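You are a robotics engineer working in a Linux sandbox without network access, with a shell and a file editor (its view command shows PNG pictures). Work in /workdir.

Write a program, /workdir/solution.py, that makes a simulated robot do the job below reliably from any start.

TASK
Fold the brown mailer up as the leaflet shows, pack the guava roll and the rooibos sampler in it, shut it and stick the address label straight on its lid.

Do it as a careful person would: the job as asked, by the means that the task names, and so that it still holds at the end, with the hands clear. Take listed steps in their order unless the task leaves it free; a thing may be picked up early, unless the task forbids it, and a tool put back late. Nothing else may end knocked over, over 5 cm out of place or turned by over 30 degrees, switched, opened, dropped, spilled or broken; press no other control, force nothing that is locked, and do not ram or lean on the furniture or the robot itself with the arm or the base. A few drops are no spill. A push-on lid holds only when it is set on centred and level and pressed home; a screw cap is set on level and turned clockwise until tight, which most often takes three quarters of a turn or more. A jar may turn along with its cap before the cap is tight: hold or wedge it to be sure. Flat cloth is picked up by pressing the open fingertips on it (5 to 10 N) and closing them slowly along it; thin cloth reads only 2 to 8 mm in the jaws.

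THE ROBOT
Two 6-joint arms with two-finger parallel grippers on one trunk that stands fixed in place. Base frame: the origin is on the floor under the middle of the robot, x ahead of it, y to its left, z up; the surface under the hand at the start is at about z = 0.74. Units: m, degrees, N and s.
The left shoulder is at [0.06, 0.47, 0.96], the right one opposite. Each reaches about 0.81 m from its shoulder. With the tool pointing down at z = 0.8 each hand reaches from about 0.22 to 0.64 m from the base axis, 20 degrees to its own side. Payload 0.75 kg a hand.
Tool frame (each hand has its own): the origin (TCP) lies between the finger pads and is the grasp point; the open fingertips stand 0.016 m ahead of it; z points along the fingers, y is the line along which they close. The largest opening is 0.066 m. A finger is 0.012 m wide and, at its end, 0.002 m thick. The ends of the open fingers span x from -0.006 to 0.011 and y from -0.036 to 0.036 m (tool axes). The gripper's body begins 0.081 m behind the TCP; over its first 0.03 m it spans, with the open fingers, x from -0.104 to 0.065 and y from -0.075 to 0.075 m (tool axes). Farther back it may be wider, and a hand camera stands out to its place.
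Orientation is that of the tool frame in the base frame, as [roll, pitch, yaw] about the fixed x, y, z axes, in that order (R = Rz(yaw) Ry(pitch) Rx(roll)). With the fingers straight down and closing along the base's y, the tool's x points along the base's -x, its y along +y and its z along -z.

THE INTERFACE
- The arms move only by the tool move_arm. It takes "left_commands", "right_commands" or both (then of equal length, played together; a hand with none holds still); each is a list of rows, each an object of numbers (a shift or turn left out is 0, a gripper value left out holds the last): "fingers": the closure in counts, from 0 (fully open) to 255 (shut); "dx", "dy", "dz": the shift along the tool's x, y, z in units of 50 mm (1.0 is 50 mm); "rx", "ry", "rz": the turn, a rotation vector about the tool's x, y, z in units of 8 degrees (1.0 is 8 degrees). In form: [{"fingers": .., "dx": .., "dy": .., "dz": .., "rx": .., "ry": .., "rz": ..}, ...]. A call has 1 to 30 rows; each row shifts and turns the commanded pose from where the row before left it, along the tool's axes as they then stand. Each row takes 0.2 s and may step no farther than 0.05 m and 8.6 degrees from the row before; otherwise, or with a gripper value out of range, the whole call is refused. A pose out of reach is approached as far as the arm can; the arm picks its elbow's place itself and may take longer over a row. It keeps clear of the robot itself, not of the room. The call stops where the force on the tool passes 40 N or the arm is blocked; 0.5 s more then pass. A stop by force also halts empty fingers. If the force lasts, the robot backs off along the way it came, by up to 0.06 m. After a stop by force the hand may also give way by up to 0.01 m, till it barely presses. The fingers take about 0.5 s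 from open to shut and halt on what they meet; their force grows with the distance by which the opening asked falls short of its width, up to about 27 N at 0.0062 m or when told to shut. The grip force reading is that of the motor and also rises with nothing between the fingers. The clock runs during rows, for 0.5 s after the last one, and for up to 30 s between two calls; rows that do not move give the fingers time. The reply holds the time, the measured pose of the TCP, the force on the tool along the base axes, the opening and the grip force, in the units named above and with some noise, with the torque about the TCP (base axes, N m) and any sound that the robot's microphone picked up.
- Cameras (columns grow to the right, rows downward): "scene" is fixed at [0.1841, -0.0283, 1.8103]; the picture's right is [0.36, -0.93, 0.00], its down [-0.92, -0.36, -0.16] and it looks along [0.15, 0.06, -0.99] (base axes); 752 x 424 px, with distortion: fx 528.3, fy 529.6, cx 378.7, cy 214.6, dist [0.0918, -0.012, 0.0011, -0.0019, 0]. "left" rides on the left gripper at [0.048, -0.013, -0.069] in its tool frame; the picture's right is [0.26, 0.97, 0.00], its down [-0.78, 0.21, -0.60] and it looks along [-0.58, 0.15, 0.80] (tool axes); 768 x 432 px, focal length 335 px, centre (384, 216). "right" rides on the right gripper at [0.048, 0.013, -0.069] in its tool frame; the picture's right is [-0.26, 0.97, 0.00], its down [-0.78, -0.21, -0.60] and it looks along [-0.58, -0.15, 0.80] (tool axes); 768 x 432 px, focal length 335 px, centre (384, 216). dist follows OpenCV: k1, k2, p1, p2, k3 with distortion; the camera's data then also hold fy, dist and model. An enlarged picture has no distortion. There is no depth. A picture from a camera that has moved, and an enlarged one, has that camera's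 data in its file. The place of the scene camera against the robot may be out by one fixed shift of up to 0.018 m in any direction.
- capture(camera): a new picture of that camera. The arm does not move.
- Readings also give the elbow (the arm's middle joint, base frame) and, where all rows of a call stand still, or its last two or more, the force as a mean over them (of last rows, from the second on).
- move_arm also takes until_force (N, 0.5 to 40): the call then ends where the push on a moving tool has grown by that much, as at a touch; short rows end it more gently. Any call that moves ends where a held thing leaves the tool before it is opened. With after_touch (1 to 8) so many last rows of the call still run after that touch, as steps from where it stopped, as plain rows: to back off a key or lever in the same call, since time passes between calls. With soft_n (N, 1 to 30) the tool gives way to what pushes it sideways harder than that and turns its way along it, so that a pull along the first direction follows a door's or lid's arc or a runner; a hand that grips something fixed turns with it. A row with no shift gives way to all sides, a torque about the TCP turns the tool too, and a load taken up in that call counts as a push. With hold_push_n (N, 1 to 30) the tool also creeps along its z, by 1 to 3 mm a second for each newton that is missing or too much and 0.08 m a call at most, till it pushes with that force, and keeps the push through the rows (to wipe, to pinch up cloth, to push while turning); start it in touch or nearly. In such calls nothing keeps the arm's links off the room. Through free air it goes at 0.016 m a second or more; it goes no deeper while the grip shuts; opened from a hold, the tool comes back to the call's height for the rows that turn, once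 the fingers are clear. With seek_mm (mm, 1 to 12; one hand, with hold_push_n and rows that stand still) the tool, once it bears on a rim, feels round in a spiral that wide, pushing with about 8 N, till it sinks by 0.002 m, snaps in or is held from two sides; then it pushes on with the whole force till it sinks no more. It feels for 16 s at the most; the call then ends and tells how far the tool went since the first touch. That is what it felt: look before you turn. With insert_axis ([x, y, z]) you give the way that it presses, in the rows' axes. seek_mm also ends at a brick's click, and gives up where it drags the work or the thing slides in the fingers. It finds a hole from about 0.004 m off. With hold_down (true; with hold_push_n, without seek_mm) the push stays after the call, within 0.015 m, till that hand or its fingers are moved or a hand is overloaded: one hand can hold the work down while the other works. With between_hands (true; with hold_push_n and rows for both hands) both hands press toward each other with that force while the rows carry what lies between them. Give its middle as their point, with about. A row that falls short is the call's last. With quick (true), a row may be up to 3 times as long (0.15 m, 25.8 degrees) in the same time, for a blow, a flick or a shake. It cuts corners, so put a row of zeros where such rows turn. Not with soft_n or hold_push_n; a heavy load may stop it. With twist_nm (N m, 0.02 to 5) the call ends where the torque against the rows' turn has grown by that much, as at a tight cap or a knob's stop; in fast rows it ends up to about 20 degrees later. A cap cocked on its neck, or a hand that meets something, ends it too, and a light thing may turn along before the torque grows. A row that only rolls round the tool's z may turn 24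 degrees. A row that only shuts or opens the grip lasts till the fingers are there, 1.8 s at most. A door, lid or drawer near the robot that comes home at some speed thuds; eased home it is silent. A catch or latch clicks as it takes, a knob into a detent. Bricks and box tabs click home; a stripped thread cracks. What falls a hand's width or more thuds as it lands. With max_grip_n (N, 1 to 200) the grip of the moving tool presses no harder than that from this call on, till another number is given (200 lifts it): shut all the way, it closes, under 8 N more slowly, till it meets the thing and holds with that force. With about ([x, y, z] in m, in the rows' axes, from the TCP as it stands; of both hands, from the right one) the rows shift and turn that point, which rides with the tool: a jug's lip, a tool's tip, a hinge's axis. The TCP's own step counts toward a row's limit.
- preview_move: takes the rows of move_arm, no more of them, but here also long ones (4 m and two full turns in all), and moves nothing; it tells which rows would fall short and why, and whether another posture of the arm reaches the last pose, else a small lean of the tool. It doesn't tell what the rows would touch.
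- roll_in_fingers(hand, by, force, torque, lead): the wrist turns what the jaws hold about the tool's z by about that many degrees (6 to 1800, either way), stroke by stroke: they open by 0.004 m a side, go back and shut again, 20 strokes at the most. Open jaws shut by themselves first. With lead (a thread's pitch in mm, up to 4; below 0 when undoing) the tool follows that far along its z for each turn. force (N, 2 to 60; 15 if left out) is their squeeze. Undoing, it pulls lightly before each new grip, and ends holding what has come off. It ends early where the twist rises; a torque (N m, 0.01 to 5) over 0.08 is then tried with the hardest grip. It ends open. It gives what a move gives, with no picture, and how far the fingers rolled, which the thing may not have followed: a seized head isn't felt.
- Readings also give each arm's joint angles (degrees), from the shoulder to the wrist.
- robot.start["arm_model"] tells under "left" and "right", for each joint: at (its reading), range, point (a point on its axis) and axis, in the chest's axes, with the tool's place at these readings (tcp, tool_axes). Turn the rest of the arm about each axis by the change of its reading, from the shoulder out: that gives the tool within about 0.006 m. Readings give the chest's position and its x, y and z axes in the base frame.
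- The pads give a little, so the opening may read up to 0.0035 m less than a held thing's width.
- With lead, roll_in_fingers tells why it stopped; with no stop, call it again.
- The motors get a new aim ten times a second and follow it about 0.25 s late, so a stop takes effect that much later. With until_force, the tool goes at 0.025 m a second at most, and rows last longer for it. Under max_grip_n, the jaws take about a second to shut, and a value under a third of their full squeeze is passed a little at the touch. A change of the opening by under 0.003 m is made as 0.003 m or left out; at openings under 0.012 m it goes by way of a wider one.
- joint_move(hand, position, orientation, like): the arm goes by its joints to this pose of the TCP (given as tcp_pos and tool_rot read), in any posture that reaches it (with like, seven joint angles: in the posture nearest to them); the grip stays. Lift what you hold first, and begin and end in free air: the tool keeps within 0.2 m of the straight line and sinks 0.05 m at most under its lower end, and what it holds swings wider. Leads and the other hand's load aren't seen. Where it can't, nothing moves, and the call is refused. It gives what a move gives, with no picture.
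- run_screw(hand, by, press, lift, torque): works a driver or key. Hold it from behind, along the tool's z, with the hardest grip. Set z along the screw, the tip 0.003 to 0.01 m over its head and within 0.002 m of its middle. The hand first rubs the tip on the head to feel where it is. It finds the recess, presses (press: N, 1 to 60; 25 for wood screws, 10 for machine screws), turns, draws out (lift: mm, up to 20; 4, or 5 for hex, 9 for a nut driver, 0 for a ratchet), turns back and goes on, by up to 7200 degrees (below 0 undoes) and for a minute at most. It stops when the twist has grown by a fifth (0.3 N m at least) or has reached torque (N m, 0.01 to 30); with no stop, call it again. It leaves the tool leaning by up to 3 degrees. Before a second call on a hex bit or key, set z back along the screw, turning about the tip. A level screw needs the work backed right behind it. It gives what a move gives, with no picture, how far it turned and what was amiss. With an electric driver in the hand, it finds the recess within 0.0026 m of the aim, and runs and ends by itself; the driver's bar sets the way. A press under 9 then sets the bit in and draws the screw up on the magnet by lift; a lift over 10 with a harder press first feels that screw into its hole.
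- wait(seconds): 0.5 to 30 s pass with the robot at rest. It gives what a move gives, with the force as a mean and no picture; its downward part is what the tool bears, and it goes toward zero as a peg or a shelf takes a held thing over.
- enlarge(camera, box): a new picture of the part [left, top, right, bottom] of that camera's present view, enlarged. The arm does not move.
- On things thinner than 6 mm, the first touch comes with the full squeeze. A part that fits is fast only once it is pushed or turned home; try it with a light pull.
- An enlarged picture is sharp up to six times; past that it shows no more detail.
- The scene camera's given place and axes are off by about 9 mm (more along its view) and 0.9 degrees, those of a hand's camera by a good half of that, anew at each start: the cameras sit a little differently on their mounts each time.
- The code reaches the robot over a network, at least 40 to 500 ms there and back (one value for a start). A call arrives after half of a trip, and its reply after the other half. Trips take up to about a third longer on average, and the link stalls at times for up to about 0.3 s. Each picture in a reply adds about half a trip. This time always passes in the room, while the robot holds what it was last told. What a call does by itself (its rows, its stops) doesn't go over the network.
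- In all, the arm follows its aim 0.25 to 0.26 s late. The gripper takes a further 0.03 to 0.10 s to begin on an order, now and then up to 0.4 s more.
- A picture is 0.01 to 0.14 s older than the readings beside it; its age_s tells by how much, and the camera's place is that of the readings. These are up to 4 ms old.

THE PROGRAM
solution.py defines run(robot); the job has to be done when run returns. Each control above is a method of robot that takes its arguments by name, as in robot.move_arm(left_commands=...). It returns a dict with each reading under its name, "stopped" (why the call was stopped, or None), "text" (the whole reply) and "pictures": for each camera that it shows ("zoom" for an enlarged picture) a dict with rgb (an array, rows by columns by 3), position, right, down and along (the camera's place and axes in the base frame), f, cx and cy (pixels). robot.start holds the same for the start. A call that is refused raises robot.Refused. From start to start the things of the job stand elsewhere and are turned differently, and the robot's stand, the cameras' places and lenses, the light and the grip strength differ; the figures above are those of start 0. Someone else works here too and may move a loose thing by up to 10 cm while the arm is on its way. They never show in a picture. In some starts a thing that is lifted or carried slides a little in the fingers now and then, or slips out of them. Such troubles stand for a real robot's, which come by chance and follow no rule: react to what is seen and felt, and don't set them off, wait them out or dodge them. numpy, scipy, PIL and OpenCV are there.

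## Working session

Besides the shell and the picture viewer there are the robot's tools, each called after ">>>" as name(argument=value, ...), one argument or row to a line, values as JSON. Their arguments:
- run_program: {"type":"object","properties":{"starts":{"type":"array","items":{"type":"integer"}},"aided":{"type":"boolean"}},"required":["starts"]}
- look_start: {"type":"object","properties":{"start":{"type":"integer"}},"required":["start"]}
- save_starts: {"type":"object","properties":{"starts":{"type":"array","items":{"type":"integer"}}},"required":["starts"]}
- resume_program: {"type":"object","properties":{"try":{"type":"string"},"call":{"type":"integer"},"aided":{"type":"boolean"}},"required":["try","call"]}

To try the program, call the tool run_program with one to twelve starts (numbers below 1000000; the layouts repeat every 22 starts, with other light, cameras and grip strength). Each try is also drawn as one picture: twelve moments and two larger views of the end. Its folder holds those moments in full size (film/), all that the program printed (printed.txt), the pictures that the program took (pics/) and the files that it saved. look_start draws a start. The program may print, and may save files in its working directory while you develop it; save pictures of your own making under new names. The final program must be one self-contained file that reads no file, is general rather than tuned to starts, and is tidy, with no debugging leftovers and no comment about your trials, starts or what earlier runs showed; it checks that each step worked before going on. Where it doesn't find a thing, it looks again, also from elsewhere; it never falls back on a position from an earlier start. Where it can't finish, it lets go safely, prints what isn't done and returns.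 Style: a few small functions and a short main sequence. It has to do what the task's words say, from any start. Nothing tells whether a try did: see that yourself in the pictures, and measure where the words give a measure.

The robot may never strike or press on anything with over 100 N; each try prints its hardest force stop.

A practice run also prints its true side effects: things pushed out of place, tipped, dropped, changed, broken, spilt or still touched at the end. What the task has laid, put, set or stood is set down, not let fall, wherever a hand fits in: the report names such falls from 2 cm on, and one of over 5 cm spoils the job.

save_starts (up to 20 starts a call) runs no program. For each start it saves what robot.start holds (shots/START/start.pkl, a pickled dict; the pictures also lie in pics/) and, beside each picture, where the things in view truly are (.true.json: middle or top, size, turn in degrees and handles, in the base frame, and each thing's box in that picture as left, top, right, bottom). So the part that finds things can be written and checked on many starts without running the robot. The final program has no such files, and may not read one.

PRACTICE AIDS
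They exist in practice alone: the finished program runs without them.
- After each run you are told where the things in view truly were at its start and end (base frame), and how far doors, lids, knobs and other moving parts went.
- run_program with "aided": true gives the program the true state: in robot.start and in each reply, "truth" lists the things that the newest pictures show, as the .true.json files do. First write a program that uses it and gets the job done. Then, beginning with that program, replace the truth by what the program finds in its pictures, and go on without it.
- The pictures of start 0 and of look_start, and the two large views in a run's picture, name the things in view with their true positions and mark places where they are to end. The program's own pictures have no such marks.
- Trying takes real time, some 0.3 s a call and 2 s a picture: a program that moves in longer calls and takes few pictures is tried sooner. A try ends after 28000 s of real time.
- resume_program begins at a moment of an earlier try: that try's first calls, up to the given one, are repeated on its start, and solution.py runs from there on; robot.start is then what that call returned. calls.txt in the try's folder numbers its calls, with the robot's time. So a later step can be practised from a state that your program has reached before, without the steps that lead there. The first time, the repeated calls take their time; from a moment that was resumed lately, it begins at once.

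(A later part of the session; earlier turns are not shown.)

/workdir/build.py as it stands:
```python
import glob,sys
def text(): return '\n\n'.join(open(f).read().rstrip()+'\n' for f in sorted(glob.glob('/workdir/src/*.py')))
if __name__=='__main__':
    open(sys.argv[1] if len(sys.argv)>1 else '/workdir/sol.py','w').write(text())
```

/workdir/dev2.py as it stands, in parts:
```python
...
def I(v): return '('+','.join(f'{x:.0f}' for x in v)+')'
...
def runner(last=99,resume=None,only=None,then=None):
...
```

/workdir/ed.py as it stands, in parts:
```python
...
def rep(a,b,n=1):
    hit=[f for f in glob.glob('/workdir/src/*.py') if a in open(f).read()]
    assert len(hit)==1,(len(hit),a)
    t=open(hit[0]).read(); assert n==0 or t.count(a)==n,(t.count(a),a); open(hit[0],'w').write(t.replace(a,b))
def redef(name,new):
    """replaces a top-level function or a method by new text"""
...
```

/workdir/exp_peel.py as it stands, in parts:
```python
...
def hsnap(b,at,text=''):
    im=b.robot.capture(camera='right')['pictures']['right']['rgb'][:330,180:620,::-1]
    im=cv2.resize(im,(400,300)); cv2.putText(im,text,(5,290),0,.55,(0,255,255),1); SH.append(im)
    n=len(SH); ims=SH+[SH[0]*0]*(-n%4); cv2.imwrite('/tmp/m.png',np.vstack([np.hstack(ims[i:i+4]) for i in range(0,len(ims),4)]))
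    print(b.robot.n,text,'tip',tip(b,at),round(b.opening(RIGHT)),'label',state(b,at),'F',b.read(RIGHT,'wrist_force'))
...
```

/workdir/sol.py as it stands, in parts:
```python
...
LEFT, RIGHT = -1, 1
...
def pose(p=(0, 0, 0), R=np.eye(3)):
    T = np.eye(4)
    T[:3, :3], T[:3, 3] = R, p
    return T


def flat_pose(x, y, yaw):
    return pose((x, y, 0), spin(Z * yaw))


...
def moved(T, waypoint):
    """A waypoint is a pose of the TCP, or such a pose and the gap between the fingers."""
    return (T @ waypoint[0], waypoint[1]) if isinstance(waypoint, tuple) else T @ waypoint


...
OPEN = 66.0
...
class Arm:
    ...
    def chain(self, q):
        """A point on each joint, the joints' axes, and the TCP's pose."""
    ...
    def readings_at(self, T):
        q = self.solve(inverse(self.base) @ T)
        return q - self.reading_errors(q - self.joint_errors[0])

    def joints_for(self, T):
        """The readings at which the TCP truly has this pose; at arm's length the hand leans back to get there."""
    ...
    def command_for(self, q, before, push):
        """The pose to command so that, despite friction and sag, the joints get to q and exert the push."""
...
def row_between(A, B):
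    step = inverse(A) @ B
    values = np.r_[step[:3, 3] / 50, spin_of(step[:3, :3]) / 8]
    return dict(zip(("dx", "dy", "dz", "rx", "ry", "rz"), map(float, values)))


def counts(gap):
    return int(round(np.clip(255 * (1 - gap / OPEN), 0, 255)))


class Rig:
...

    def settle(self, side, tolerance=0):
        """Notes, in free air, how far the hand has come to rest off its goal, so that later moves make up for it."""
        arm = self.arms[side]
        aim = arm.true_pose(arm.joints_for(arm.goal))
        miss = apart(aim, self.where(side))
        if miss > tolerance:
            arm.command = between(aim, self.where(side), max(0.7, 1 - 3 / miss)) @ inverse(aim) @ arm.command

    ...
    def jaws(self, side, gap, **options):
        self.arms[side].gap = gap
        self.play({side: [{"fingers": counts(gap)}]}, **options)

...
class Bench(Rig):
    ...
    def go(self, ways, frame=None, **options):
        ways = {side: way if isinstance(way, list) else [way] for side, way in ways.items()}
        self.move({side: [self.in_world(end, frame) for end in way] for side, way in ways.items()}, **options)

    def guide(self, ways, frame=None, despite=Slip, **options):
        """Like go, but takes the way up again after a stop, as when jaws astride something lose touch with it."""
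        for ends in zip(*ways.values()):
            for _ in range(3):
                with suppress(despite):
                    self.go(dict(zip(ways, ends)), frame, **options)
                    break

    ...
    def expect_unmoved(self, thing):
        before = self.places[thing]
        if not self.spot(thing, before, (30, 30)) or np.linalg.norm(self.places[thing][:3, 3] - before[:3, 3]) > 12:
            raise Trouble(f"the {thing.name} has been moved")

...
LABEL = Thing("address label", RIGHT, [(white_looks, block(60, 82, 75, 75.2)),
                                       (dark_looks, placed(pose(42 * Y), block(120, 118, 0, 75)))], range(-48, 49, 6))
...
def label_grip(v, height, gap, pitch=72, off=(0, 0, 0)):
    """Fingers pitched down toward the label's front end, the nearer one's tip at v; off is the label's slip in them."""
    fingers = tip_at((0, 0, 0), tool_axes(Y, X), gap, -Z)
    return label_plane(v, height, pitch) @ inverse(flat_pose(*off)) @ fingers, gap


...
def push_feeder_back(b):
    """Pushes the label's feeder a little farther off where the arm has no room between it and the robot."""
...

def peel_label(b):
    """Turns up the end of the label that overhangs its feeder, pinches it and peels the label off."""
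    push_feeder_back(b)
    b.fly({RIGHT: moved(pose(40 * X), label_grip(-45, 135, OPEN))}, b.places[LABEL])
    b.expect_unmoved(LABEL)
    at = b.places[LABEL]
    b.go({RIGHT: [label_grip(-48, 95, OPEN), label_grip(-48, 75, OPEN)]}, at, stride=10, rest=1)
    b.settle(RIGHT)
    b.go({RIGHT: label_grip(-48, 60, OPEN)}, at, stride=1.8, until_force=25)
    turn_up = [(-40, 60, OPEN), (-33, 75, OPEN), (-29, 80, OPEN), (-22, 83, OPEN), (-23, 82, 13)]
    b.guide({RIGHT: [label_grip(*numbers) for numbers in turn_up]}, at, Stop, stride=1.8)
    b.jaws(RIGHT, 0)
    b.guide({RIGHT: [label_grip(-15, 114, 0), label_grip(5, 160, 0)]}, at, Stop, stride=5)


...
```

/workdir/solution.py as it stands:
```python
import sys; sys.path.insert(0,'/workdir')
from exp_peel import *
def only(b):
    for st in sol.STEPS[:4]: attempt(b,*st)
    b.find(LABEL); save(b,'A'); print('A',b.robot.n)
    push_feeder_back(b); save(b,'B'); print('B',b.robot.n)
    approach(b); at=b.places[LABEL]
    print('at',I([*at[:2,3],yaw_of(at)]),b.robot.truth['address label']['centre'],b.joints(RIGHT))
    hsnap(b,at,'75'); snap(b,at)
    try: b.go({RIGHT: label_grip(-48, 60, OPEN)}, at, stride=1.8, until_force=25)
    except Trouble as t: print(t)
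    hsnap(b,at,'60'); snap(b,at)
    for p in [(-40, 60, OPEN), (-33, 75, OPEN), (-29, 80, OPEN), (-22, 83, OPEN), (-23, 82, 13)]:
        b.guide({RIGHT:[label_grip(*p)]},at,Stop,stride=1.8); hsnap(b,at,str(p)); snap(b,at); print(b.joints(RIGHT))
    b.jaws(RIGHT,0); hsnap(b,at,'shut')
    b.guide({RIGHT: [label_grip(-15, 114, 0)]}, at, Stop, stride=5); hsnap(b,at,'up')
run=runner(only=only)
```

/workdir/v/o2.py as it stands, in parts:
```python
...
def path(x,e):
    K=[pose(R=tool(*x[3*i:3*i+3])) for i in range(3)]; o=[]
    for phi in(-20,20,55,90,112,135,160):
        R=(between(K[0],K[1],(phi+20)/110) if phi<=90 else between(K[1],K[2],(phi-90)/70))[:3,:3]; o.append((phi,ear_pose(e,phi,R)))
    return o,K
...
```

>>> run_program(
  starts=[375],
  aided=true,
)

```text
start 375: the program ran to its end; ended at 297 s after 147 calls; force stops 0; side effects: parcel label is still touched; picture: runs/112_start375/film.png
truly, at the start (base frame, m): brown mailer middle [0.311, -0.003, 0.741], turned -95.0 degrees; guava roll middle [0.492, 0.204, 0.748], turned -67.0 degrees; brown mailer inside top [0.315, -0.003, 0.743], turned -95.0 degrees; rooibos sampler middle [0.326, 0.305, 0.749], turned -117.0 degrees; address label middle [0.241, -0.46, 0.815], turned -96.0 degrees; brown mailer left inner wall middle [0.326, 0.184, 0.741], turned to 0.0 degrees (shut 90.0, open 0.0); brown mailer left wall top middle [0.323, 0.152, 0.741], turned to 0.0 degrees (shut 90.0, open 0.0); brown mailer left back ear middle [0.404, 0.105, 0.741], turned to 0.0 degrees (shut 90.0, open 0.0); brown mailer left outer wall middle [0.321, 0.119, 0.741], turned to -0.0 degrees (shut 90.0, open 0.0); brown mailer left lid wing middle [0.49, 0.086, 0.741], turned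 to 0.0 degrees (shut 90.0, open 0.0); brown mailer right outer wall middle [0.301, -0.126, 0.741], turned to -0.0 degrees (shut 90.0, open 0.0); brown mailer right wall top middle [0.298, -0.159, 0.741], turned to 0.0 degrees (shut 90.0, open 0.0); brown mailer right back ear middle [0.386, -0.124, 0.741], turned to 0.0 degrees (shut 90.0, open 0.0); brown mailer right inner wall middle [0.296, -0.191, 0.741], turned to 0.0 degrees (shut 90.0, open 0.0); brown mailer left front ear middle [0.235, 0.118, 0.741], turned to -0.0 degrees (shut 90.0, open 0.0); brown mailer right front ear middle [0.217, -0.111, 0.741], turned to -0.0 degrees (shut 90.0, open 0.0)
truly, at the end (base frame, m): brown mailer middle [0.318, 0.002, 0.742], turned -90.0 degrees; guava roll middle [0.59, 0.202, 0.748], turned -62.0 degrees; brown mailer inside top [0.322, 0.002, 0.743], turned -90.0 degrees; rooibos sampler middle [0.326, 0.305, 0.749], turned -117.0 degrees; address label middle [0.274, -0.459, 0.85], turned -105.0 degrees; label feeder middle [0.313, -0.468, 0.777], turned -106.0 degrees; blue plug middle [0.325, 0.46, 0.746], turned 168.0 degrees; brown mailer right inner wall middle [0.317, -0.186, 0.742], turned to -0.0 degrees (shut 90.0, open 0.0); white plug middle [0.388, 0.418, 0.746], turned 168.0 degrees; red plug middle [0.392, 0.612, 0.746], turned 168.0 degrees; brown mailer right wall top middle [0.317, -0.154, 0.742], turned to -0.0 degrees (shut 90.0, open 0.0); brown mailer right outer wall middle [0.317, -0.121, 0.742], turned to 0.0 degrees (shut 90.0, open 0.0); brown mailer right front ear middle [0.232, -0.113, 0.742], turned to 0.0 degrees (shut 90.0, open 0.0); brown mailer right back ear middle [0.402, -0.114, 0.742], turned to 0.0 degrees (shut 90.0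, open 0.0); mailer leaflet middle [0.658, -0.386, 0.873], turned -105.0 degrees; brown mailer left inner wall middle [0.319, 0.19, 0.742], turned to -0.0 degrees (shut 90.0, open 0.0)
truly, parts that move: brown mailer left inner wall turns from 90 (shut) to 0 (open) degrees: 0 at the start, 0 to 0 on the way, -0 at the end; brown mailer left wall top turns from 90 (shut) to 0 (open) degrees: 0 at the start, 0 to 0 on the way, -0 at the end; brown mailer left back ear turns from 90 (shut) to 0 (open) degrees: 0 at the start, 0 to 0 on the way, 0 at the end; brown mailer left outer wall turns from 90 (shut) to 0 (open) degrees: -0 at the start, -0 to -0 on the way, 0 at the end; brown mailer left lid wing turns from 90 (shut) to 0 (open) degrees: 0 at the start, 0 to 0 on the way, 0 at the end; brown mailer right outer wall turns from 90 (shut) to 0 (open) degrees: -0 at the start, -0 to -0 on the way, 0 at the end; brown mailer right wall top turns from 90 (shut) to 0 (open) degrees: 0 at the start, 0 to 0 on the way, -0 at the end; brown mailer right back ear turns from 90 (shut) to 0 (open) degrees: 0 at the start, 0 to 0 on the way, 0 at the end
43 Trying to find the other things and make room: the guava roll has been moved
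A 109
B 117
at call 123
at (271,-456,-105) [0.273, -0.458, 0.815] [ 19.7 -20.4 160.9 -28.1  26.3 -35.7]
124 75 tip [ -1.1 -47.1  73.8] 66 label (2,2,75,-0,0,76) F [0.4 0.5 7.1]
125  tip [ -1.1 -47.1  73.8] label (2,2,75,-0,0,76)
127 60 tip [ -1.1 -47.1  73.7] 66 label (2,2,75,-0,0,76) F [ 0.7 -0.5  6.1]
128  tip [ -1.1 -47.1  73.7] label (2,2,75,-0,0,76)
130 (-40, 60, 66.0) tip [ -1.2 -37.8  73. ] 66 label (1,3,79,-0,14,82) F [-9.3  0.   1.5]
131  tip [ -1.2 -37.8  73. ] label (1,3,79,-0,14,82)
[ 17.4 -18.7 159.9 -27.4  24.7 -38.3]
133 (-33, 75, 66.0) tip [ -1.  -31.3  88.4] 66 label (2,5,87,-0,20,99) F [-0.5  0.6 -9.8]
134  tip [ -1.  -31.3  88.4] label (2,5,87,-0,20,99)
[ 16.3 -21.4 157.5 -23.8  29.3 -43.3]
136 (-29, 80, 66.0) tip [ -1.  -26.8  93.5] 66 label (1,7,90,-0,26,105) F [-0.2 -0.1 -9.6]
137  tip [ -1.  -26.8  93.5] label (1,7,90,-0,25,105)
[ 15.2 -21.9 156.4 -22.2  30.4 -45.8]
139 (-22, 83, 66.0) tip [  1.3 -22.1  95.1] 66 label (1,8,92,-0,28,109) F [-8.2 -0.6  0.5]
140  tip [  1.3 -22.1  95.1] label (1,8,92,-0,29,110)
[ 14.3 -21.  155.4 -22.2  30.9 -46.9]
142 (-23, 82, 13) tip [ -0.8 -20.6  95.6] 13 label (2,10,93,-0,32,111) F [ 9.2  2.  -1. ]
143  tip [ -0.8 -20.6  95.6] label (2,10,93,-0,32,111)
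[ 19.4 -24.3 159.8 -25.1  30.5 -39.3]
145 shut tip [ -0.9 -14.4  97.9] 0 label (1,12,95,-0,27,115) F [ 6.4 -0.2 -0.5]
147 up tip [ -0.7 -13.6 127.2] 0 label (2,4,110,-0,57,145) F [ 1.   1.  -9.2]
```

```bash
cd /workdir && python build.py solution.py; awk '$1>=109' runs/112_start375/trace.txt | cut -c1-330; sed -n 118,130p runs/112_start375/calls.txt
```

```text
109 find:942 SPOT addre True (240,-457,-97) true (241,-460,75,-96,0)
110 push_feed:1673 R(456,-65,145)e(-0,2,-1)F(-1,8,2)g65.5 B(2,-0,2,1) 
111 push_feed:1674 R(415,-63,83)e(-2,-1,-1)F(-3,1,6)g65.5 B(2,-0,2,1) 
113 push_feed:1678 R(421,-4,69)e(-3,-6,-6)F(-4,-19,-0)g66.0 B(2,-0,2,1) 
114 push_feed:1679 R(420,-13,141)e(-2,-1,-3)F(-0,0,-7)g65.5 B(2,-0,2,1) 
115 find:941 R(404,-75,269)e(-1,-0,-1)F(1,1,-8)g65.5 B(2,-0,2,1) 
117 find:942 SPOT addre True (271,-456,-105) true (273,-458,75,-105,0)
118 find:941 R(404,-75,270)e(-1,-0,-0)F(1,2,-7)g65.5 B(2,-0,2,1) 
120 find:942 SPOT addre True (272,-456,-105) true (273,-458,75,-105,0)
121  R(493,-65,144)e(-2,-0,-2)F(-1,8,3)g65.5 B(2,-0,2,1) 
122 expect_un:934 SPOT addre True (271,-456,-105) true (273,-458,75,-105,0)
123  R(455,-58,84)e(-1,1,-1)F(-1,0,7)g65.5 B(2,-0,2,1) 
126  R(455,-58,84)e(-1,1,13)F(0,1,6)g65.5 B(2,-0,2,1) 
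129 guide:784 R(457,-49,83)e(-1,2,13)F(0,-9,2)g65.5 B(2,-0,2,1) 
132 guide:784 R(459,-43,98)e(-1,2,13)F(-1,-1,-10)g65.5 B(2,-0,2,1) 
135 guide:784 R(460,-39,104)e(-0,2,13)F(0,-0,-10)g65.5 B(2,-0,2,1) 
138 guide:784 R(464,-35,105)e(1,-1,12)F(1,-8,0)g65.5 B(2,-0,2,1) 
141 guide:784 R(456,-57,98)e(-0,3,14)F(-2,9,-1)g13.0 B(2,-0,2,1) 
144  R(456,-57,98)e(-0,3,14)F(0,6,-0)g0.2 B(2,-0,2,1) 
146 guide:784 R(456,-56,127)e(-0,2,13)F(-1,1,-9)g0.2 B(2,-0,2,1) 
118 270.1 s move_arm
119 270.2 s enlarge
120 270.3 s capture
121 274.5 s move_arm
122 274.6 s capture
123 277.4 s move_arm
124 277.5 s capture
125 277.6 s enlarge
126 280.2 s move_arm
127 280.2 s capture
128 280.4 s enlarge
129 282.1 s move_arm
130 282.2 s capture
```

View /tmp/m.png

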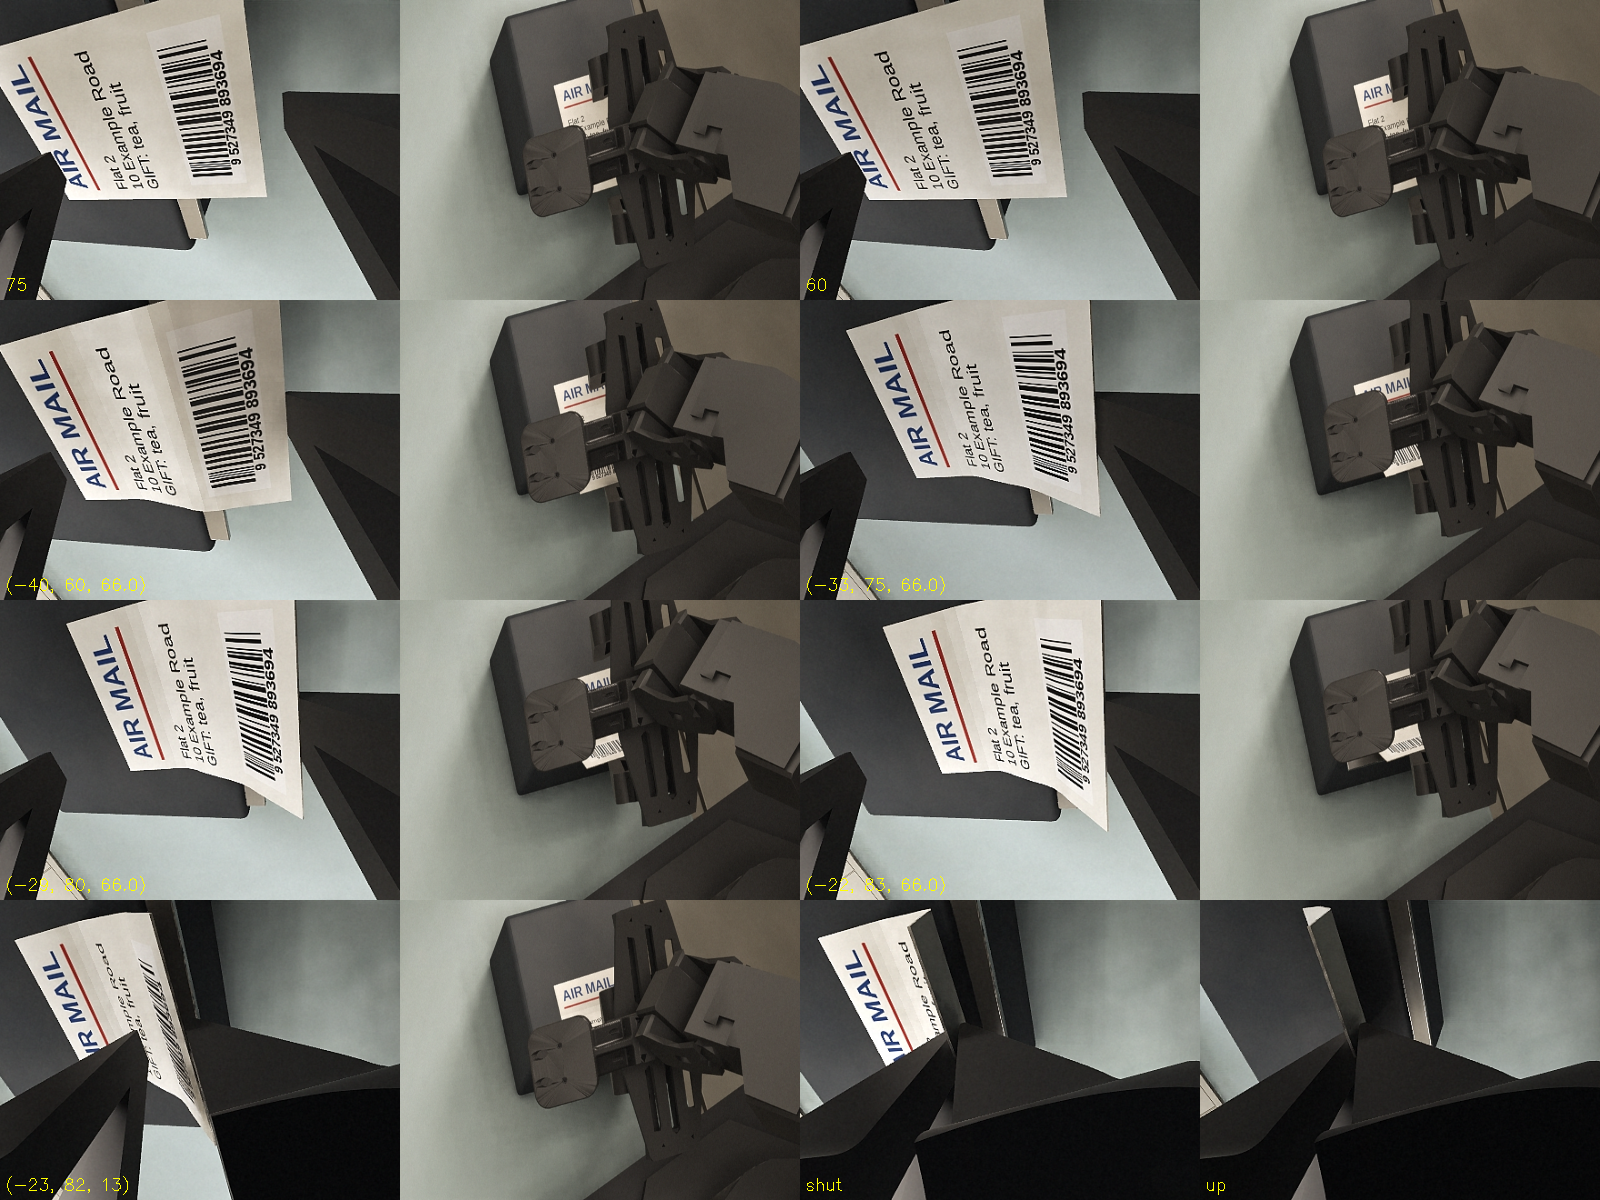

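```bash
cd /workdir && cat > solution.py <<'E'
import sys; sys.path.insert(0,'/workdir')
from exp_peel import *
import dev2
def only(b):
    at=b.places[LABEL]; arm=b.arms[RIGHT]
    def prev(v,h,g,p,u=0):
        T=moved(at@pose(u*X),label_grip(v,h,g,p))[0]; q=arm.joints_for(T); C=arm.command_for(q,q,None)
        r=b.robot.preview_move(right_commands=[dict(row_between(arm.command,C),fingers=counts(g))])
        print((v,h,g,p),q,r['text'][:400].replace('\n',' / '))
    for a in [(-48,73,66,72),(-48,70,66,72),(-48,60,66,72),(-45,60,66,72),(-40,60,66,72),(-48,60,66,74),(-48,60,66,76),(-48,60,66,78),(-48,60,50,76),(-23,82,13,72),(-23,82,13,76)]: prev(*a)
    try: b.go({RIGHT: label_grip(-48, 60, OPEN)}, at, stride=1.8, until_force=25)
    except Trouble as t: print(t)
    print(b.reply['text']); print([k for k in b.reply])
run=runner(resume=('112_start375','P'),only=only)
E
```

```text
(no output)
```

>>> resume_program(
  try="112_start375",
  call=123,
  aided=true,
)

```text
start 375: the program ran to its end; ended at 281 s after 12 calls; force stops 0; side effects: none; picture: runs/113_start375/film.png
truly, at the start (base frame, m): brown mailer middle [0.311, -0.003, 0.741], turned -95.0 degrees; guava roll middle [0.492, 0.204, 0.748], turned -67.0 degrees; brown mailer inside top [0.315, -0.003, 0.743], turned -95.0 degrees; rooibos sampler middle [0.326, 0.305, 0.749], turned -117.0 degrees; address label middle [0.241, -0.46, 0.815], turned -96.0 degrees; brown mailer left inner wall middle [0.326, 0.184, 0.741], turned to 0.0 degrees (shut 90.0, open 0.0); brown mailer left wall top middle [0.323, 0.152, 0.741], turned to 0.0 degrees (shut 90.0, open 0.0); brown mailer left back ear middle [0.404, 0.105, 0.741], turned to 0.0 degrees (shut 90.0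, open 0.0); brown mailer left outer wall middle [0.321, 0.119, 0.741], turned to -0.0 degrees (shut 90.0, open 0.0); brown mailer left lid wing middle [0.49, 0.086, 0.741], turned to 0.0 degrees (shut 90.0, open 0.0); brown mailer right outer wall middle [0.301, -0.126, 0.741], turned to -0.0 degrees (shut 90.0, open 0.0); brown mailer right wall top middle [0.298, -0.159, 0.741], turned to 0.0 degrees (shut 90.0, open 0.0); brown mailer right back ear middle [0.386, -0.124, 0.741], turned to 0.0 degrees (shut 90.0, open 0.0); brown mailer right inner wall middle [0.296, -0.191, 0.741], turned to 0.0 degrees (shut 90.0, open 0.0); brown mailer left front ear middle [0.235, 0.118, 0.741], turned to -0.0 degrees (shut 90.0, open 0.0); brown mailer right front ear middle [0.217, -0.111, 0.741], turned to -0.0 degrees (shut 90.0, open 0.0)
truly, at the end (base frame, m): brown mailer middle [0.318, 0.002, 0.742], turned -90.0 degrees; guava roll middle [0.59, 0.202, 0.748], turned -62.0 degrees; brown mailer inside top [0.322, 0.002, 0.743], turned -90.0 degrees; rooibos sampler middle [0.326, 0.305, 0.749], turned -117.0 degrees; address label middle [0.273, -0.458, 0.815], turned -105.0 degrees; label feeder middle [0.314, -0.468, 0.777], turned -106.0 degrees; brown mailer right inner wall middle [0.317, -0.186, 0.742], turned to -0.0 degrees (shut 90.0, open 0.0); blue plug middle [0.325, 0.46, 0.746], turned 168.0 degrees; white plug middle [0.388, 0.418, 0.746], turned 168.0 degrees; brown mailer right wall top middle [0.317, -0.154, 0.742], turned to -0.0 degrees (shut 90.0, open 0.0); red plug middle [0.392, 0.612, 0.746], turned 168.0 degrees; brown mailer right outer wall middle [0.317, -0.121, 0.742], turned to 0.0 degrees (shut 90.0, open 0.0); brown mailer right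 front ear middle [0.232, -0.113, 0.742], turned to 0.0 degrees (shut 90.0, open 0.0); brown mailer right back ear middle [0.402, -0.114, 0.742], turned to 0.0 degrees (shut 90.0, open 0.0); mailer leaflet middle [0.658, -0.386, 0.873], turned -105.0 degrees; brown mailer left inner wall middle [0.319, 0.19, 0.742], turned to -0.0 degrees (shut 90.0, open 0.0)
truly, parts that move: brown mailer left inner wall turns from 90 (shut) to 0 (open) degrees: 0 at the start, 0 to 0 on the way, -0 at the end; brown mailer left wall top turns from 90 (shut) to 0 (open) degrees: 0 at the start, 0 to 0 on the way, -0 at the end; brown mailer left back ear turns from 90 (shut) to 0 (open) degrees: 0 at the start, 0 to 0 on the way, 0 at the end; brown mailer left outer wall turns from 90 (shut) to 0 (open) degrees: -0 at the start, -0 to -0 on the way, 0 at the end; brown mailer left lid wing turns from 90 (shut) to 0 (open) degrees: 0 at the start, 0 to 0 on the way, 0 at the end; brown mailer right outer wall turns from 90 (shut) to 0 (open) degrees: -0 at the start, -0 to -0 on the way, 0 at the end; brown mailer right wall top turns from 90 (shut) to 0 (open) degrees: 0 at the start, 0 to 0 on the way, -0 at the end; brown mailer right back ear turns from 90 (shut) to 0 (open) degrees: 0 at the start, 0 to 0 on the way, 0 at the end
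robot's body; short by 0.014 m and 1.0 degrees; no clear posture reaches the last pose from here; it does with the tool turned by [-14.0, 2.0, -5.0] degrees about the base axes)
(-48, 60, 66, 74) [ 17.9 -15.7 161.2 -28.2  22.2 -36.4] right hand would fall short: row 1 (row 1: the arm would meet the robot's body; short by 0.015 m and 2.0 degrees; no clear posture reaches the last pose from here; it does with the tool turned by [-14.0, 3.0, -5.0] degrees about the base axes)
(-48, 60, 66, 76) [ 16.4 -14.5 160.  -23.7  23.4 -42. ] right hand would fall short: row 1 (row 1: the arm would meet the robot's body; short by 0.016 m and 4.0 degrees; no clear posture reaches the last pose from here; it does with the tool turned by [-14.0, 3.0, -4.0] degrees about the base axes)
(-48, 60, 66, 78) [ 15.1 -13.3 158.7 -19.8  24.7 -46.8] every row is in reach
(-48, 60, 50, 76) [ 17.9 -15.4 161.3 -24.7  23.1 -39.6] right hand would fall short: row 1 (row 1: the arm would meet the robot's body; short by 0.02 m and 4.0 degrees; no clear posture reaches the last pose from here; it does with the tool turned by [-8.0, 12.0, -3.0] degrees about the base axes)
(-23, 82, 13, 72) [ 19.6 -21.  161.4 -28.2  26.2 -35.6] every row is in reach
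(-23, 82, 13, 76) [ 16.6 -19.1 158.9 -20.5  28.9 -45.4] every row is in reach
time: 281.1
left_tcp_pos: [0.268, 0.4957, 1.0247]
left_tool_rot: [-178.7, -0.7, 161.0]
left_wrist_force: [9.3, 0.5, 2.4]
left_torque: [0.07, -0.21, 0.0]
left_opening: 0.066
left_gripper_force: 0.0
left_joint angles: [-7.9, -27.3, 0.0, 122.9, 0.8, 85.6, -27.0]
left_elbow: [-0.0241, 0.4581, 1.254]
right_tcp_pos: [0.2578, -0.4433, 0.8425]
right_tool_rot: [-160.3, -2.5, -101.1]
right_wrist_force: [1.0, 0.9, 6.9]
right_torque: [-0.15, 0.24, -0.12]
right_opening: 0.0655
right_gripper_force: 0.0
right_joint angles: [19.7, -20.4, 0.0, 160.9, -28.1, 26.3, -35.7]
right_elbow: [0.014, -0.4861, 1.2621]
right joints allow a turn about the tool's z of: [140.0, -10.0]
chest position: [0.0002, 0.0001, 0.9601]
chest axes: [[1.0, 0.0, 0.0], [0.0, 1.0, 0.0], [0.0, 0.0, 1.0]]
['stopped', 'text', 'time', 'left_tcp_pos', 'left_tool_rot', 'left_wrist_force', 'left_torque', 'left_opening', 'left_gripper_force', 'left_joint angles', 'left_elbow', 'right_tcp_pos', 'right_tool_rot', 'right_wrist_force', 'right_torque', 'right_opening', 'right_gripper_force', 'right_joint angles', 'right_elbow', "right joints allow a turn about the tool's z of", 'chest position', 'chest axes', 'truth', 'pictures']
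```

```bash
cd /workdir && head -8 runs/113_start375/printed.txt | cut -c1-200; cat > solution.py <<'E'
import sys; sys.path.insert(0,'/workdir')
from exp_peel import *
import dev2
def only(b):
    at=b.places[LABEL]; arm=b.arms[RIGHT]
    b.go({RIGHT: label_grip(-30,135,OPEN)},at)
    def ok(at,v,h,g,p):
        T=moved(at,label_grip(v,h,g,p))[0]
        try: q=arm.joints_for(T)
        except Trouble: return False,None,None
        C=arm.command_for(q,q,None)
        r=b.robot.preview_move(right_commands=[dict(row_between(arm.command,C),fingers=counts(g))])
        return 'every row is in reach' in r['text'],q,r
    print(ok(at,-30,100,66,72)[2]); print(ok(at,-48,60,66,72)[2])
    out=open('map.txt','w')
    for y,yaw in [(-456,-105),(-456,-96),(-456,-90),(-456,-112),(-456,-80),(-430,-96),(-400,-96),(-500,-90),(-350,-90)]:
        for h,g,p in [(60,66,72),(63,66,75),(67,66,78),(82,13,72)]:
            lo,hi=215,320
            for _ in range(6):
                m=(lo+hi)/2
                good,q,r=ok(flat_pose(m,y,yaw),-48 if g>20 else -23,h,g,p)
                if good: hi=m; Q=q
                else: lo=m; why=r['text'][40:90] if r else 'range'
            print(y,yaw,(h,g,p),'x>=%.0f'%hi,Q,I(arm.chain(Q)[0][4]-arm.shoulder),why,file=out,flush=True)
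run=runner(resume=('112_start375','P'),only=only)
E
```

```text
(-48, 73, 66, 72) [ 19.5 -20.7 161.4 -28.5  25.9 -35.4] every row is in reach
(-48, 70, 66, 72) [ 19.5 -19.9 161.7 -29.4  24.8 -34.3] right hand would fall short: row 1 (row 1: the arm would meet the robot's body; short by 0.004 m and 0.0 degrees; no clear posture reaches the l
(-48, 60, 66, 72) [ 19.5 -16.7 162.5 -33.4  21.2 -30. ] right hand would fall short: row 1 (row 1: the arm would meet the robot's body; short by 0.014 m and 1.0 degrees; no clear posture reaches the l
(-45, 60, 66, 72) [ 18.8 -16.2 162.  -33.3  21.  -30.8] right hand would fall short: row 1 (row 1: the arm would meet the robot's body; short by 0.014 m and 1.0 degrees; no clear posture reaches the l
(-40, 60, 66, 72) [ 17.8 -15.2 161.2 -32.9  20.6 -32. ] right hand would fall short: row 1 (row 1: the arm would meet the robot's body; short by 0.014 m and 1.0 degrees; no clear posture reaches the l
(-48, 60, 66, 74) [ 17.9 -15.7 161.2 -28.2  22.2 -36.4] right hand would fall short: row 1 (row 1: the arm would meet the robot's body; short by 0.015 m and 2.0 degrees; no clear posture reaches the l
(-48, 60, 66, 76) [ 16.4 -14.5 160.  -23.7  23.4 -42. ] right hand would fall short: row 1 (row 1: the arm would meet the robot's body; short by 0.016 m and 4.0 degrees; no clear posture reaches the l
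(-48, 60, 66, 78) [ 15.1 -13.3 158.7 -19.8  24.7 -46.8] every row is in reach
```

>>> resume_program(
  try="112_start375",
  call=123,
  aided=true,
)

```text
start 375: the program ran to its end; ended at 302 s after 219 calls; force stops 0; side effects: none; picture: runs/114_start375/film.png
truly, at the start (base frame, m): brown mailer middle [0.311, -0.003, 0.741], turned -95.0 degrees; guava roll middle [0.492, 0.204, 0.748], turned -67.0 degrees; brown mailer inside top [0.315, -0.003, 0.743], turned -95.0 degrees; rooibos sampler middle [0.326, 0.305, 0.749], turned -117.0 degrees; address label middle [0.241, -0.46, 0.815], turned -96.0 degrees; brown mailer left inner wall middle [0.326, 0.184, 0.741], turned to 0.0 degrees (shut 90.0, open 0.0); brown mailer left wall top middle [0.323, 0.152, 0.741], turned to 0.0 degrees (shut 90.0, open 0.0); brown mailer left back ear middle [0.404, 0.105, 0.741], turned to 0.0 degrees (shut 90.0, open 0.0); brown mailer left outer wall middle [0.321, 0.119, 0.741], turned to -0.0 degrees (shut 90.0, open 0.0); brown mailer left lid wing middle [0.49, 0.086, 0.741], turned to 0.0 degrees (shut 90.0, open 0.0); brown mailer right outer wall middle [0.301, -0.126, 0.741], turned to -0.0 degrees (shut 90.0, open 0.0); brown mailer right wall top middle [0.298, -0.159, 0.741], turned to 0.0 degrees (shut 90.0, open 0.0); brown mailer right back ear middle [0.386, -0.124, 0.741], turned to 0.0 degrees (shut 90.0, open 0.0); brown mailer right inner wall middle [0.296, -0.191, 0.741], turned to 0.0 degrees (shut 90.0, open 0.0); brown mailer left front ear middle [0.235, 0.118, 0.741], turned to -0.0 degrees (shut 90.0, open 0.0); brown mailer right front ear middle [0.217, -0.111, 0.741], turned to -0.0 degrees (shut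 90.0, open 0.0)
truly, at the end (base frame, m): brown mailer middle [0.318, 0.002, 0.742], turned -90.0 degrees; guava roll middle [0.59, 0.202, 0.748], turned -62.0 degrees; brown mailer inside top [0.322, 0.002, 0.743], turned -90.0 degrees; rooibos sampler middle [0.326, 0.305, 0.749], turned -117.0 degrees; address label middle [0.273, -0.458, 0.815], turned -105.0 degrees; label feeder middle [0.314, -0.468, 0.777], turned -106.0 degrees; blue plug middle [0.325, 0.46, 0.746], turned 168.0 degrees; white plug middle [0.388, 0.418, 0.746], turned 168.0 degrees; brown mailer right inner wall middle [0.317, -0.186, 0.742], turned to -0.0 degrees (shut 90.0, open 0.0); red plug middle [0.392, 0.612, 0.746], turned 168.0 degrees; brown mailer right wall top middle [0.317, -0.154, 0.742], turned to -0.0 degrees (shut 90.0, open 0.0); brown mailer right outer wall middle [0.317, -0.121, 0.742], turned to 0.0 degrees (shut 90.0, open 0.0); brown mailer right front ear middle [0.232, -0.113, 0.742], turned to 0.0 degrees (shut 90.0, open 0.0); mailer leaflet middle [0.658, -0.386, 0.873], turned -105.0 degrees; brown mailer right back ear middle [0.402, -0.114, 0.742], turned to 0.0 degrees (shut 90.0, open 0.0); brown mailer left inner wall middle [0.319, 0.19, 0.742], turned to -0.0 degrees (shut 90.0, open 0.0)
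truly, parts that move: brown mailer left inner wall turns from 90 (shut) to 0 (open) degrees: 0 at the start, 0 to 0 on the way, -0 at the end; brown mailer left wall top turns from 90 (shut) to 0 (open) degrees: 0 at the start, 0 to 0 on the way, 0 at the end; brown mailer left back ear turns from 90 (shut) to 0 (open) degrees: 0 at the start, 0 to 0 on the way, 0 at the end; brown mailer left outer wall turns from 90 (shut) to 0 (open) degrees: -0 at the start, -0 to -0 on the way, -0 at the end; brown mailer left lid wing turns from 90 (shut) to 0 (open) degrees: 0 at the start, 0 to 0 on the way, 0 at the end; brown mailer right outer wall turns from 90 (shut) to 0 (open) degrees: -0 at the start, -0 to -0 on the way, 0 at the end; brown mailer right wall top turns from 90 (shut) to 0 (open) degrees: 0 at the start, 0 to 0 on the way, -0 at the end; brown mailer right back ear turns from 90 (shut) to 0 (open) degrees: 0 at the start, 0 to 0 on the way, 0 at the end
125, 0.04, 0.017], 'yaw': -62.0, 'tilt': 0, 'foot_top_z': [0.74, 0.757]}, {'name': 'brown mailer inside', 'top': [0.322, 0.002, 0.743], 'size': [0.142, 0.086], 'yaw': -90.0}, {'name': 'rooibos sampler', 'centre': [0.326, 0.305, 0.749], 'size': [0.095, 0.046, 0.018], 'yaw': -117.0, 'tilt': 0, 'foot_top_z': [0.74, 0.758]}, {'name': 'address label', 'centre': [0.273, -0.458, 0.815], 'size': [0.06, 0.082, 0.0], 'yaw': -105.0, 'tilt': 0, 'foot_top_z': [0.814, 0.816]}, {'name': 'label feeder', 'centre': [0.314, -0.468, 0.777], 'size': [0.12, 0.118, 0.075], 'yaw': -106.0, 'tilt': 0, 'foot_top_z': [0.74, 0.815]}, {'name': 'blue plug', 'centre': [0.325, 0.46, 0.746], 'size': [0.015, 0.013, 0.051], 'yaw': 168.0, 'tilt': 90, 'foot_top_z': [0.74, 0.753]}, {'name': 'white plug', 'centre': [0.388, 0.418, 0.746], 'size':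 [0.012, 0.012, 0.048], 'yaw': 168.0, 'tilt': 90, 'foot_top_z': [0.74, 0.752]}, {'name': 'brown mailer right inner wall', 'centre': [0.317, -0.186, 0.742], 'handles': [[0.317, -0.208, 0.742]], 'moves': 'turns', 'axis': [-1.0, 0.01, 0.0], 'pivot': [0.317, -0.157, 0.742], 'now': -0.0, 'shut_open': [90.0, 0.0]}, {'name': 'red plug', 'centre': [0.392, 0.612, 0.746], 'size': [0.012, 0.012, 0.048], 'yaw': 168.0, 'tilt': 90, 'foot_top_z': [0.74, 0.752]}, {'name': 'brown mailer right wall top', 'centre': [0.317, -0.154, 0.742], 'moves': 'turns', 'axis': [-1.0, 0.01, 0.0], 'pivot': [0.317, -0.151, 0.742], 'now': -0.0, 'shut_open': [90.0, 0.0]}, {'name': 'brown mailer right outer wall', 'centre': [0.317, -0.121, 0.742], 'moves': 'turns', 'axis': [-1.0, 0.01, 0.0], 'pivot': [0.317, -0.092, 0.742], 'now': 0.0, 'shut_open': [90.0, 0.0]}, {'name': 'brown mailer right front ear', 'centre': [0.232, -0.113, 0.742], 'handles': [[0.236, -0.132, 0.742]], 'moves': 'turns', 'axis': [-1.0, 0.01, 0.0], 'pivot': [0.23, -0.088, 0.741], 'now': 0.0, 'shut_open': [90.0, 0.0]}, {'name': 'mailer leaflet', 'centre': [0.658, -0.386, 0.873], 'size': [0.42, 0.193, 0.265], 'yaw': -105.0, 'tilt': 0, 'foot_top_z': [0.74, 1.005]}, {'name': 'brown mailer right back ear', 'centre': [0.402, -0.114, 0.742], 'handles': [[0.398, -0.133, 0.742]], 'moves': 'turns', 'axis': [-1.0, 0.01, 0.0], 'pivot': [0.404, -0.089, 0.742], 'now': 0.0, 'shut_open': [90.0, 0.0]}, {'name': 'brown mailer left inner wall', 'centre': [0.319, 0.19, 0.742], 'handles': [[0.319, 0.211, 0.742]], 'moves': 'turns', 'axis': [1.0, -0.01, 0.0], 'pivot': [0.319, 0.161, 0.742], 'now': -0.0, 'shut_open': [90.0, 0.0]}], 'pictures': {}}
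```

```bash
cd /workdir && python build.py solution.py; cat runs/114_start375/map.txt
```

```text
-456 -105 (60, 66, 72) x>=271 [ 19.7 -16.7 162.5 -33.7  21.4 -29.2] (131,47,56) 1: the arm would meet the robot's body; short by 0
-456 -105 (63, 66, 75) x>=264 [ 18.  -17.4 161.5 -25.3  24.3 -38.7] (136,44,61) 1: the arm would meet the robot's body; short by 0
-456 -105 (67, 66, 78) x>=258 [ 16.4 -18.1 160.5 -19.   27.9 -46.2] (140,41,66) 1: the arm would meet the robot's body; short by 0
-456 -105 (82, 13, 72) x>=263 [ 20.9 -23.  162.7 -28.5  27.2 -33.8] (123,47,70) 1: the arm would meet the robot's body; short by 0
-456 -96 (60, 66, 72) x>=274 [ 14.5 -17.4 163.  -24.8  18.4 -51. ] (132,34,57) 1: the arm would meet the robot's body; short by 0
-456 -96 (63, 66, 75) x>=266 [ 13.8 -18.3 162.2 -18.5  22.4 -57.8] (135,33,61) 1: the arm would meet the robot's body; short by 0
-456 -96 (67, 66, 78) x>=258 [ 13.  -19.2 161.3 -14.2  26.7 -62.5] (138,32,66) 1: the arm would meet the robot's body; short by 0
-456 -96 (82, 13, 72) x>=266 [ 15.4 -23.9 163.3 -20.8  24.4 -54.6] (124,34,71) 1: the arm would meet the robot's body; short by 0
-456 -90 (60, 66, 72) x>=276 [ 10.8 -17.7 163.2 -16.1  17.  -68.5] (133,25,57) 1: the arm would meet the robot's body; short by 0
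-456 -90 (63, 66, 75) x>=269 [ 10.5 -18.  162.  -12.7  21.5 -72.2] (138,26,61) 1: the arm would meet the robot's body; short by 0
-456 -90 (67, 66, 78) x>=261 [ 10.3 -18.8 161.  -10.4  26.1 -74.4] (141,26,66) 1: the arm would meet the robot's body; short by 0
-456 -90 (82, 13, 72) x>=269 [ 11.3 -23.7 163.2 -13.9  23.1 -70.5] (126,25,71) 1: the arm would meet the robot's body; short by 0
-456 -112 (60, 66, 72) x>=264 [ 23.8 -16.6 162.4 -37.4  24.5 -15.2] (128,57,56) 1: the arm would meet the robot's body; short by 0
-456 -112 (63, 66, 75) x>=259 [ 21.4 -17.2 161.4 -28.9  26.5 -25.5] (134,52,61) 1: the arm would meet the robot's body; short by 0
-456 -112 (67, 66, 78) x>=253 [ 19.3 -18.2 160.6 -21.9  29.4 -34. ] (138,48,66) 1: the arm would meet the robot's body; short by 0
-456 -112 (82, 13, 72) x>=258 [ 25.  -22.4 162.3 -32.2  29.9 -20.1] (121,57,70) 1: the arm would meet the robot's body; short by 0
-456 -80 (60, 66, 72) x>=277 [   4.5  -17.5  163.1    1.    16.8 -100.4] (136,11,57) 1: the arm would meet the robot's body; short by 0
-456 -80 (63, 66, 75) x>=271 [  5.2 -17.9 161.9  -2.   21.3 -96.9] (140,13,61) 1: the arm would meet the robot's body; short by 0
-456 -80 (67, 66, 78) x>=263 [  6.  -18.7 160.9  -3.8  25.9 -94.5] (143,15,66) 1: the arm would meet the robot's body; short by 0
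-456 -80 (82, 13, 72) x>=271 [  4.7 -23.6 163.1  -0.9  22.8 -98.3] (129,11,71) 1: the arm would meet the robot's body; short by 0
-430 -96 (60, 66, 72) x>=271 [ 25.3 -16.3 162.2 -32.   20.5 -33.9] (128,60,56) 1: the arm would meet the robot's body; short by 0
-430 -96 (63, 66, 75) x>=264 [ 24.2 -16.9 161.1 -24.   23.7 -42.7] (132,59,61) 1: the arm would meet the robot's body; short by 0
-430 -96 (67, 66, 78) x>=258 [ 23.  -17.5 160.  -18.1  27.4 -49.3] (137,58,66) 1: the arm would meet the robot's body; short by 0
-430 -96 (82, 13, 72) x>=264 [ 26.5 -22.1 162.1 -27.1  26.  -38.2] (121,60,70) 1: the arm would meet the robot's body; short by 0
-400 -96 (60, 66, 72) x>=253 [ 39.8 -16.3 162.2 -37.1  24.3 -15.4] (108,90,56) 1: the arm would meet the robot's body; short by 0
-400 -96 (63, 66, 75) x>=248 [ 37.9 -16.8 161.1 -28.7  26.5 -25.2] (115,89,61) 1: the arm would meet the robot's body; short by 0
-400 -96 (67, 66, 78) x>=241 [ 36.4 -17.6 160.1 -21.9  29.4 -32.9] (120,88,66) 1: the arm would meet the robot's body; short by 0
-400 -96 (82, 13, 72) x>=245 [ 42.  -22.2 162.2 -32.2  30.1 -19. ] (100,90,70) 1: the arm would meet the robot's body; short by 0
-500 -90 (60, 66, 72) x>=279 [  -7.9  -16.9  162.5    3.2   16.9 -105. ] (138,-19,57) 1: the arm would meet the robot's body; short by 0
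-500 -90 (63, 66, 75) x>=272 [  -7.6  -17.3  161.3   -0.2   21.3 -101.3] (143,-19,61) 1: the arm would meet the robot's body; short by 0
-500 -90 (67, 66, 78) x>=266 [ -7.3 -17.7 160.1  -2.4  25.8 -98.9] (147,-19,66) 1: the arm would meet the robot's body; short by 0
-500 -90 (82, 13, 72) x>=274 [  -8.3  -22.4  162.2    1.3   22.6 -103.2] (133,-19,71) 1: the arm would meet the robot's body; short by 0
-350 -90 (60, 66, 72) x>=243 [ 53.9 -11.9 158.2 -38.9  26.3  -6. ] (96,132,56) 1: the arm would meet the robot's body; short by 0
-350 -90 (63, 66, 75) x>=238 [ 52.2 -12.4 157.2 -30.8  27.9 -15.2] (102,132,61) 1: the arm would meet the robot's body; short by 0
-350 -90 (67, 66, 78) x>=231 [ 50.9 -13.1 156.2 -23.8  30.3 -22.8] (107,132,66) 1: the arm would meet the robot's body; short by 0
-350 -90 (82, 13, 72) x>=228 [ 58.4 -17.6 158.8 -34.5  32.1  -6.9] (81,131,70) 1: the arm would meet the robot's body; short by 0
```

```bash
cd /workdir && cat ed.py | head -30 && python - <<'E'
from ed import *
rep('''    def settle(self, side, tolerance=0):''','''    def can_reach(self, side, T):
        """Tells whether the hand gets straight to this pose without the arm's meeting the robot itself."""
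        arm = self.arms[side]
        row = row_between(arm.command, arm.chain(arm.readings_at(T))[2])
        return "fall short" not in self.robot.preview_move(**{arm.name + "_commands": [row]})["text"]

    def settle(self, side, tolerance=0):''')
redef('peel_label','''def peeling_pitch(b, at):
    """The flattest pitch for which the arm has room, and how low the nearer finger gets with the other on the feeder."""
    for pitch in (72, 74, 76, 78, 80):
        low = 80.4 - OPEN * cos(pitch)
        if b.can_reach(RIGHT, at @ label_grip(-54, low, OPEN, pitch)[0]):
            break
    return pitch, low


def peel_label(b):
    """Turns up the end of the label that overhangs its feeder, pinches it and peels the label off."""
    push_feeder_back(b)
    b.fly({RIGHT: moved(pose(40 * X), label_grip(-45, 135, OPEN))}, b.places[LABEL])
    b.expect_unmoved(LABEL)
    at = b.places[LABEL]
    pitch, low = peeling_pitch(b, at)
    b.go({RIGHT: [label_grip(-48, height, OPEN, pitch) for height in (95, 75)]}, at, stride=10, rest=1)
    b.settle(RIGHT)
    b.go({RIGHT: label_grip(-48, low, OPEN, pitch)}, at, stride=1.8, until_force=25)
    turn_up = [(-40, low, OPEN), (-33, 75, OPEN), (-29, 80, OPEN), (-22, 83, OPEN), (-23, 82, 13)]
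    b.guide({RIGHT: [label_grip(*numbers, pitch) for numbers in turn_up]}, at, Stop, stride=1.8)
    b.jaws(RIGHT, 0)
    b.guide({RIGHT: [label_grip(-15, 114, 0, pitch), label_grip(5, 160, 0)]}, at, Stop, stride=5)
''')
E
cat > solution.py <<'E'
import sys; sys.path.insert(0,'/workdir')
from exp_peel import *
def only(b):
    at=b.places[LABEL]
    b.go({RIGHT: moved(pose(40 * X), label_grip(-45, 135, OPEN))},at); b.settle(RIGHT,4.5)
    print('chosen',peeling_pitch(b,at))
    pitch=80; low=80.4-OPEN*cos(pitch)
    b.go({RIGHT: [label_grip(-48, height, OPEN, pitch) for height in (95, 75)]}, at, stride=10, rest=1)
    b.settle(RIGHT)
    b.go({RIGHT: label_grip(-48, low, OPEN, pitch)}, at, stride=1.8, until_force=25); hsnap(b,at,'low')
    for p in [(-40, low, OPEN), (-33, 75, OPEN), (-29, 80, OPEN), (-22, 83, OPEN), (-23, 82, 13)]:
        b.guide({RIGHT:[label_grip(*p,pitch)]},at,Stop,stride=1.8); hsnap(b,at,I(p))
    b.jaws(RIGHT,0); hsnap(b,at,'shut')
    b.guide({RIGHT: [label_grip(-15, 114, 0,pitch),label_grip(5,160,0)]}, at, Stop, stride=5); hsnap(b,at,'up')
run=runner(resume=('112_start375','P'),only=only)
E
```

```text
import glob
def rep(a,b,n=1):
    hit=[f for f in glob.glob('/workdir/src/*.py') if a in open(f).read()]
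    assert len(hit)==1,(len(hit),a)
    t=open(hit[0]).read(); assert n==0 or t.count(a)==n,(t.count(a),a); open(hit[0],'w').write(t.replace(a,b))
def redef(name,new):
    """replaces a top-level function or a method by new text"""
    import re
    for f in glob.glob('/workdir/src/*.py'):
        t=open(f).read(); m=re.search(r'^( *)def '+name+r'\(.*\n(?:(?:\1 +.*)?\n)*',t,re.M)
        if m:
            tail=m[0][len(m[0].rstrip('\n')):]; open(f,'w').write(t[:m.start()]+(new.strip('\n')+tail if new else '')+t[m.end():]); return
    raise KeyError(name)
```

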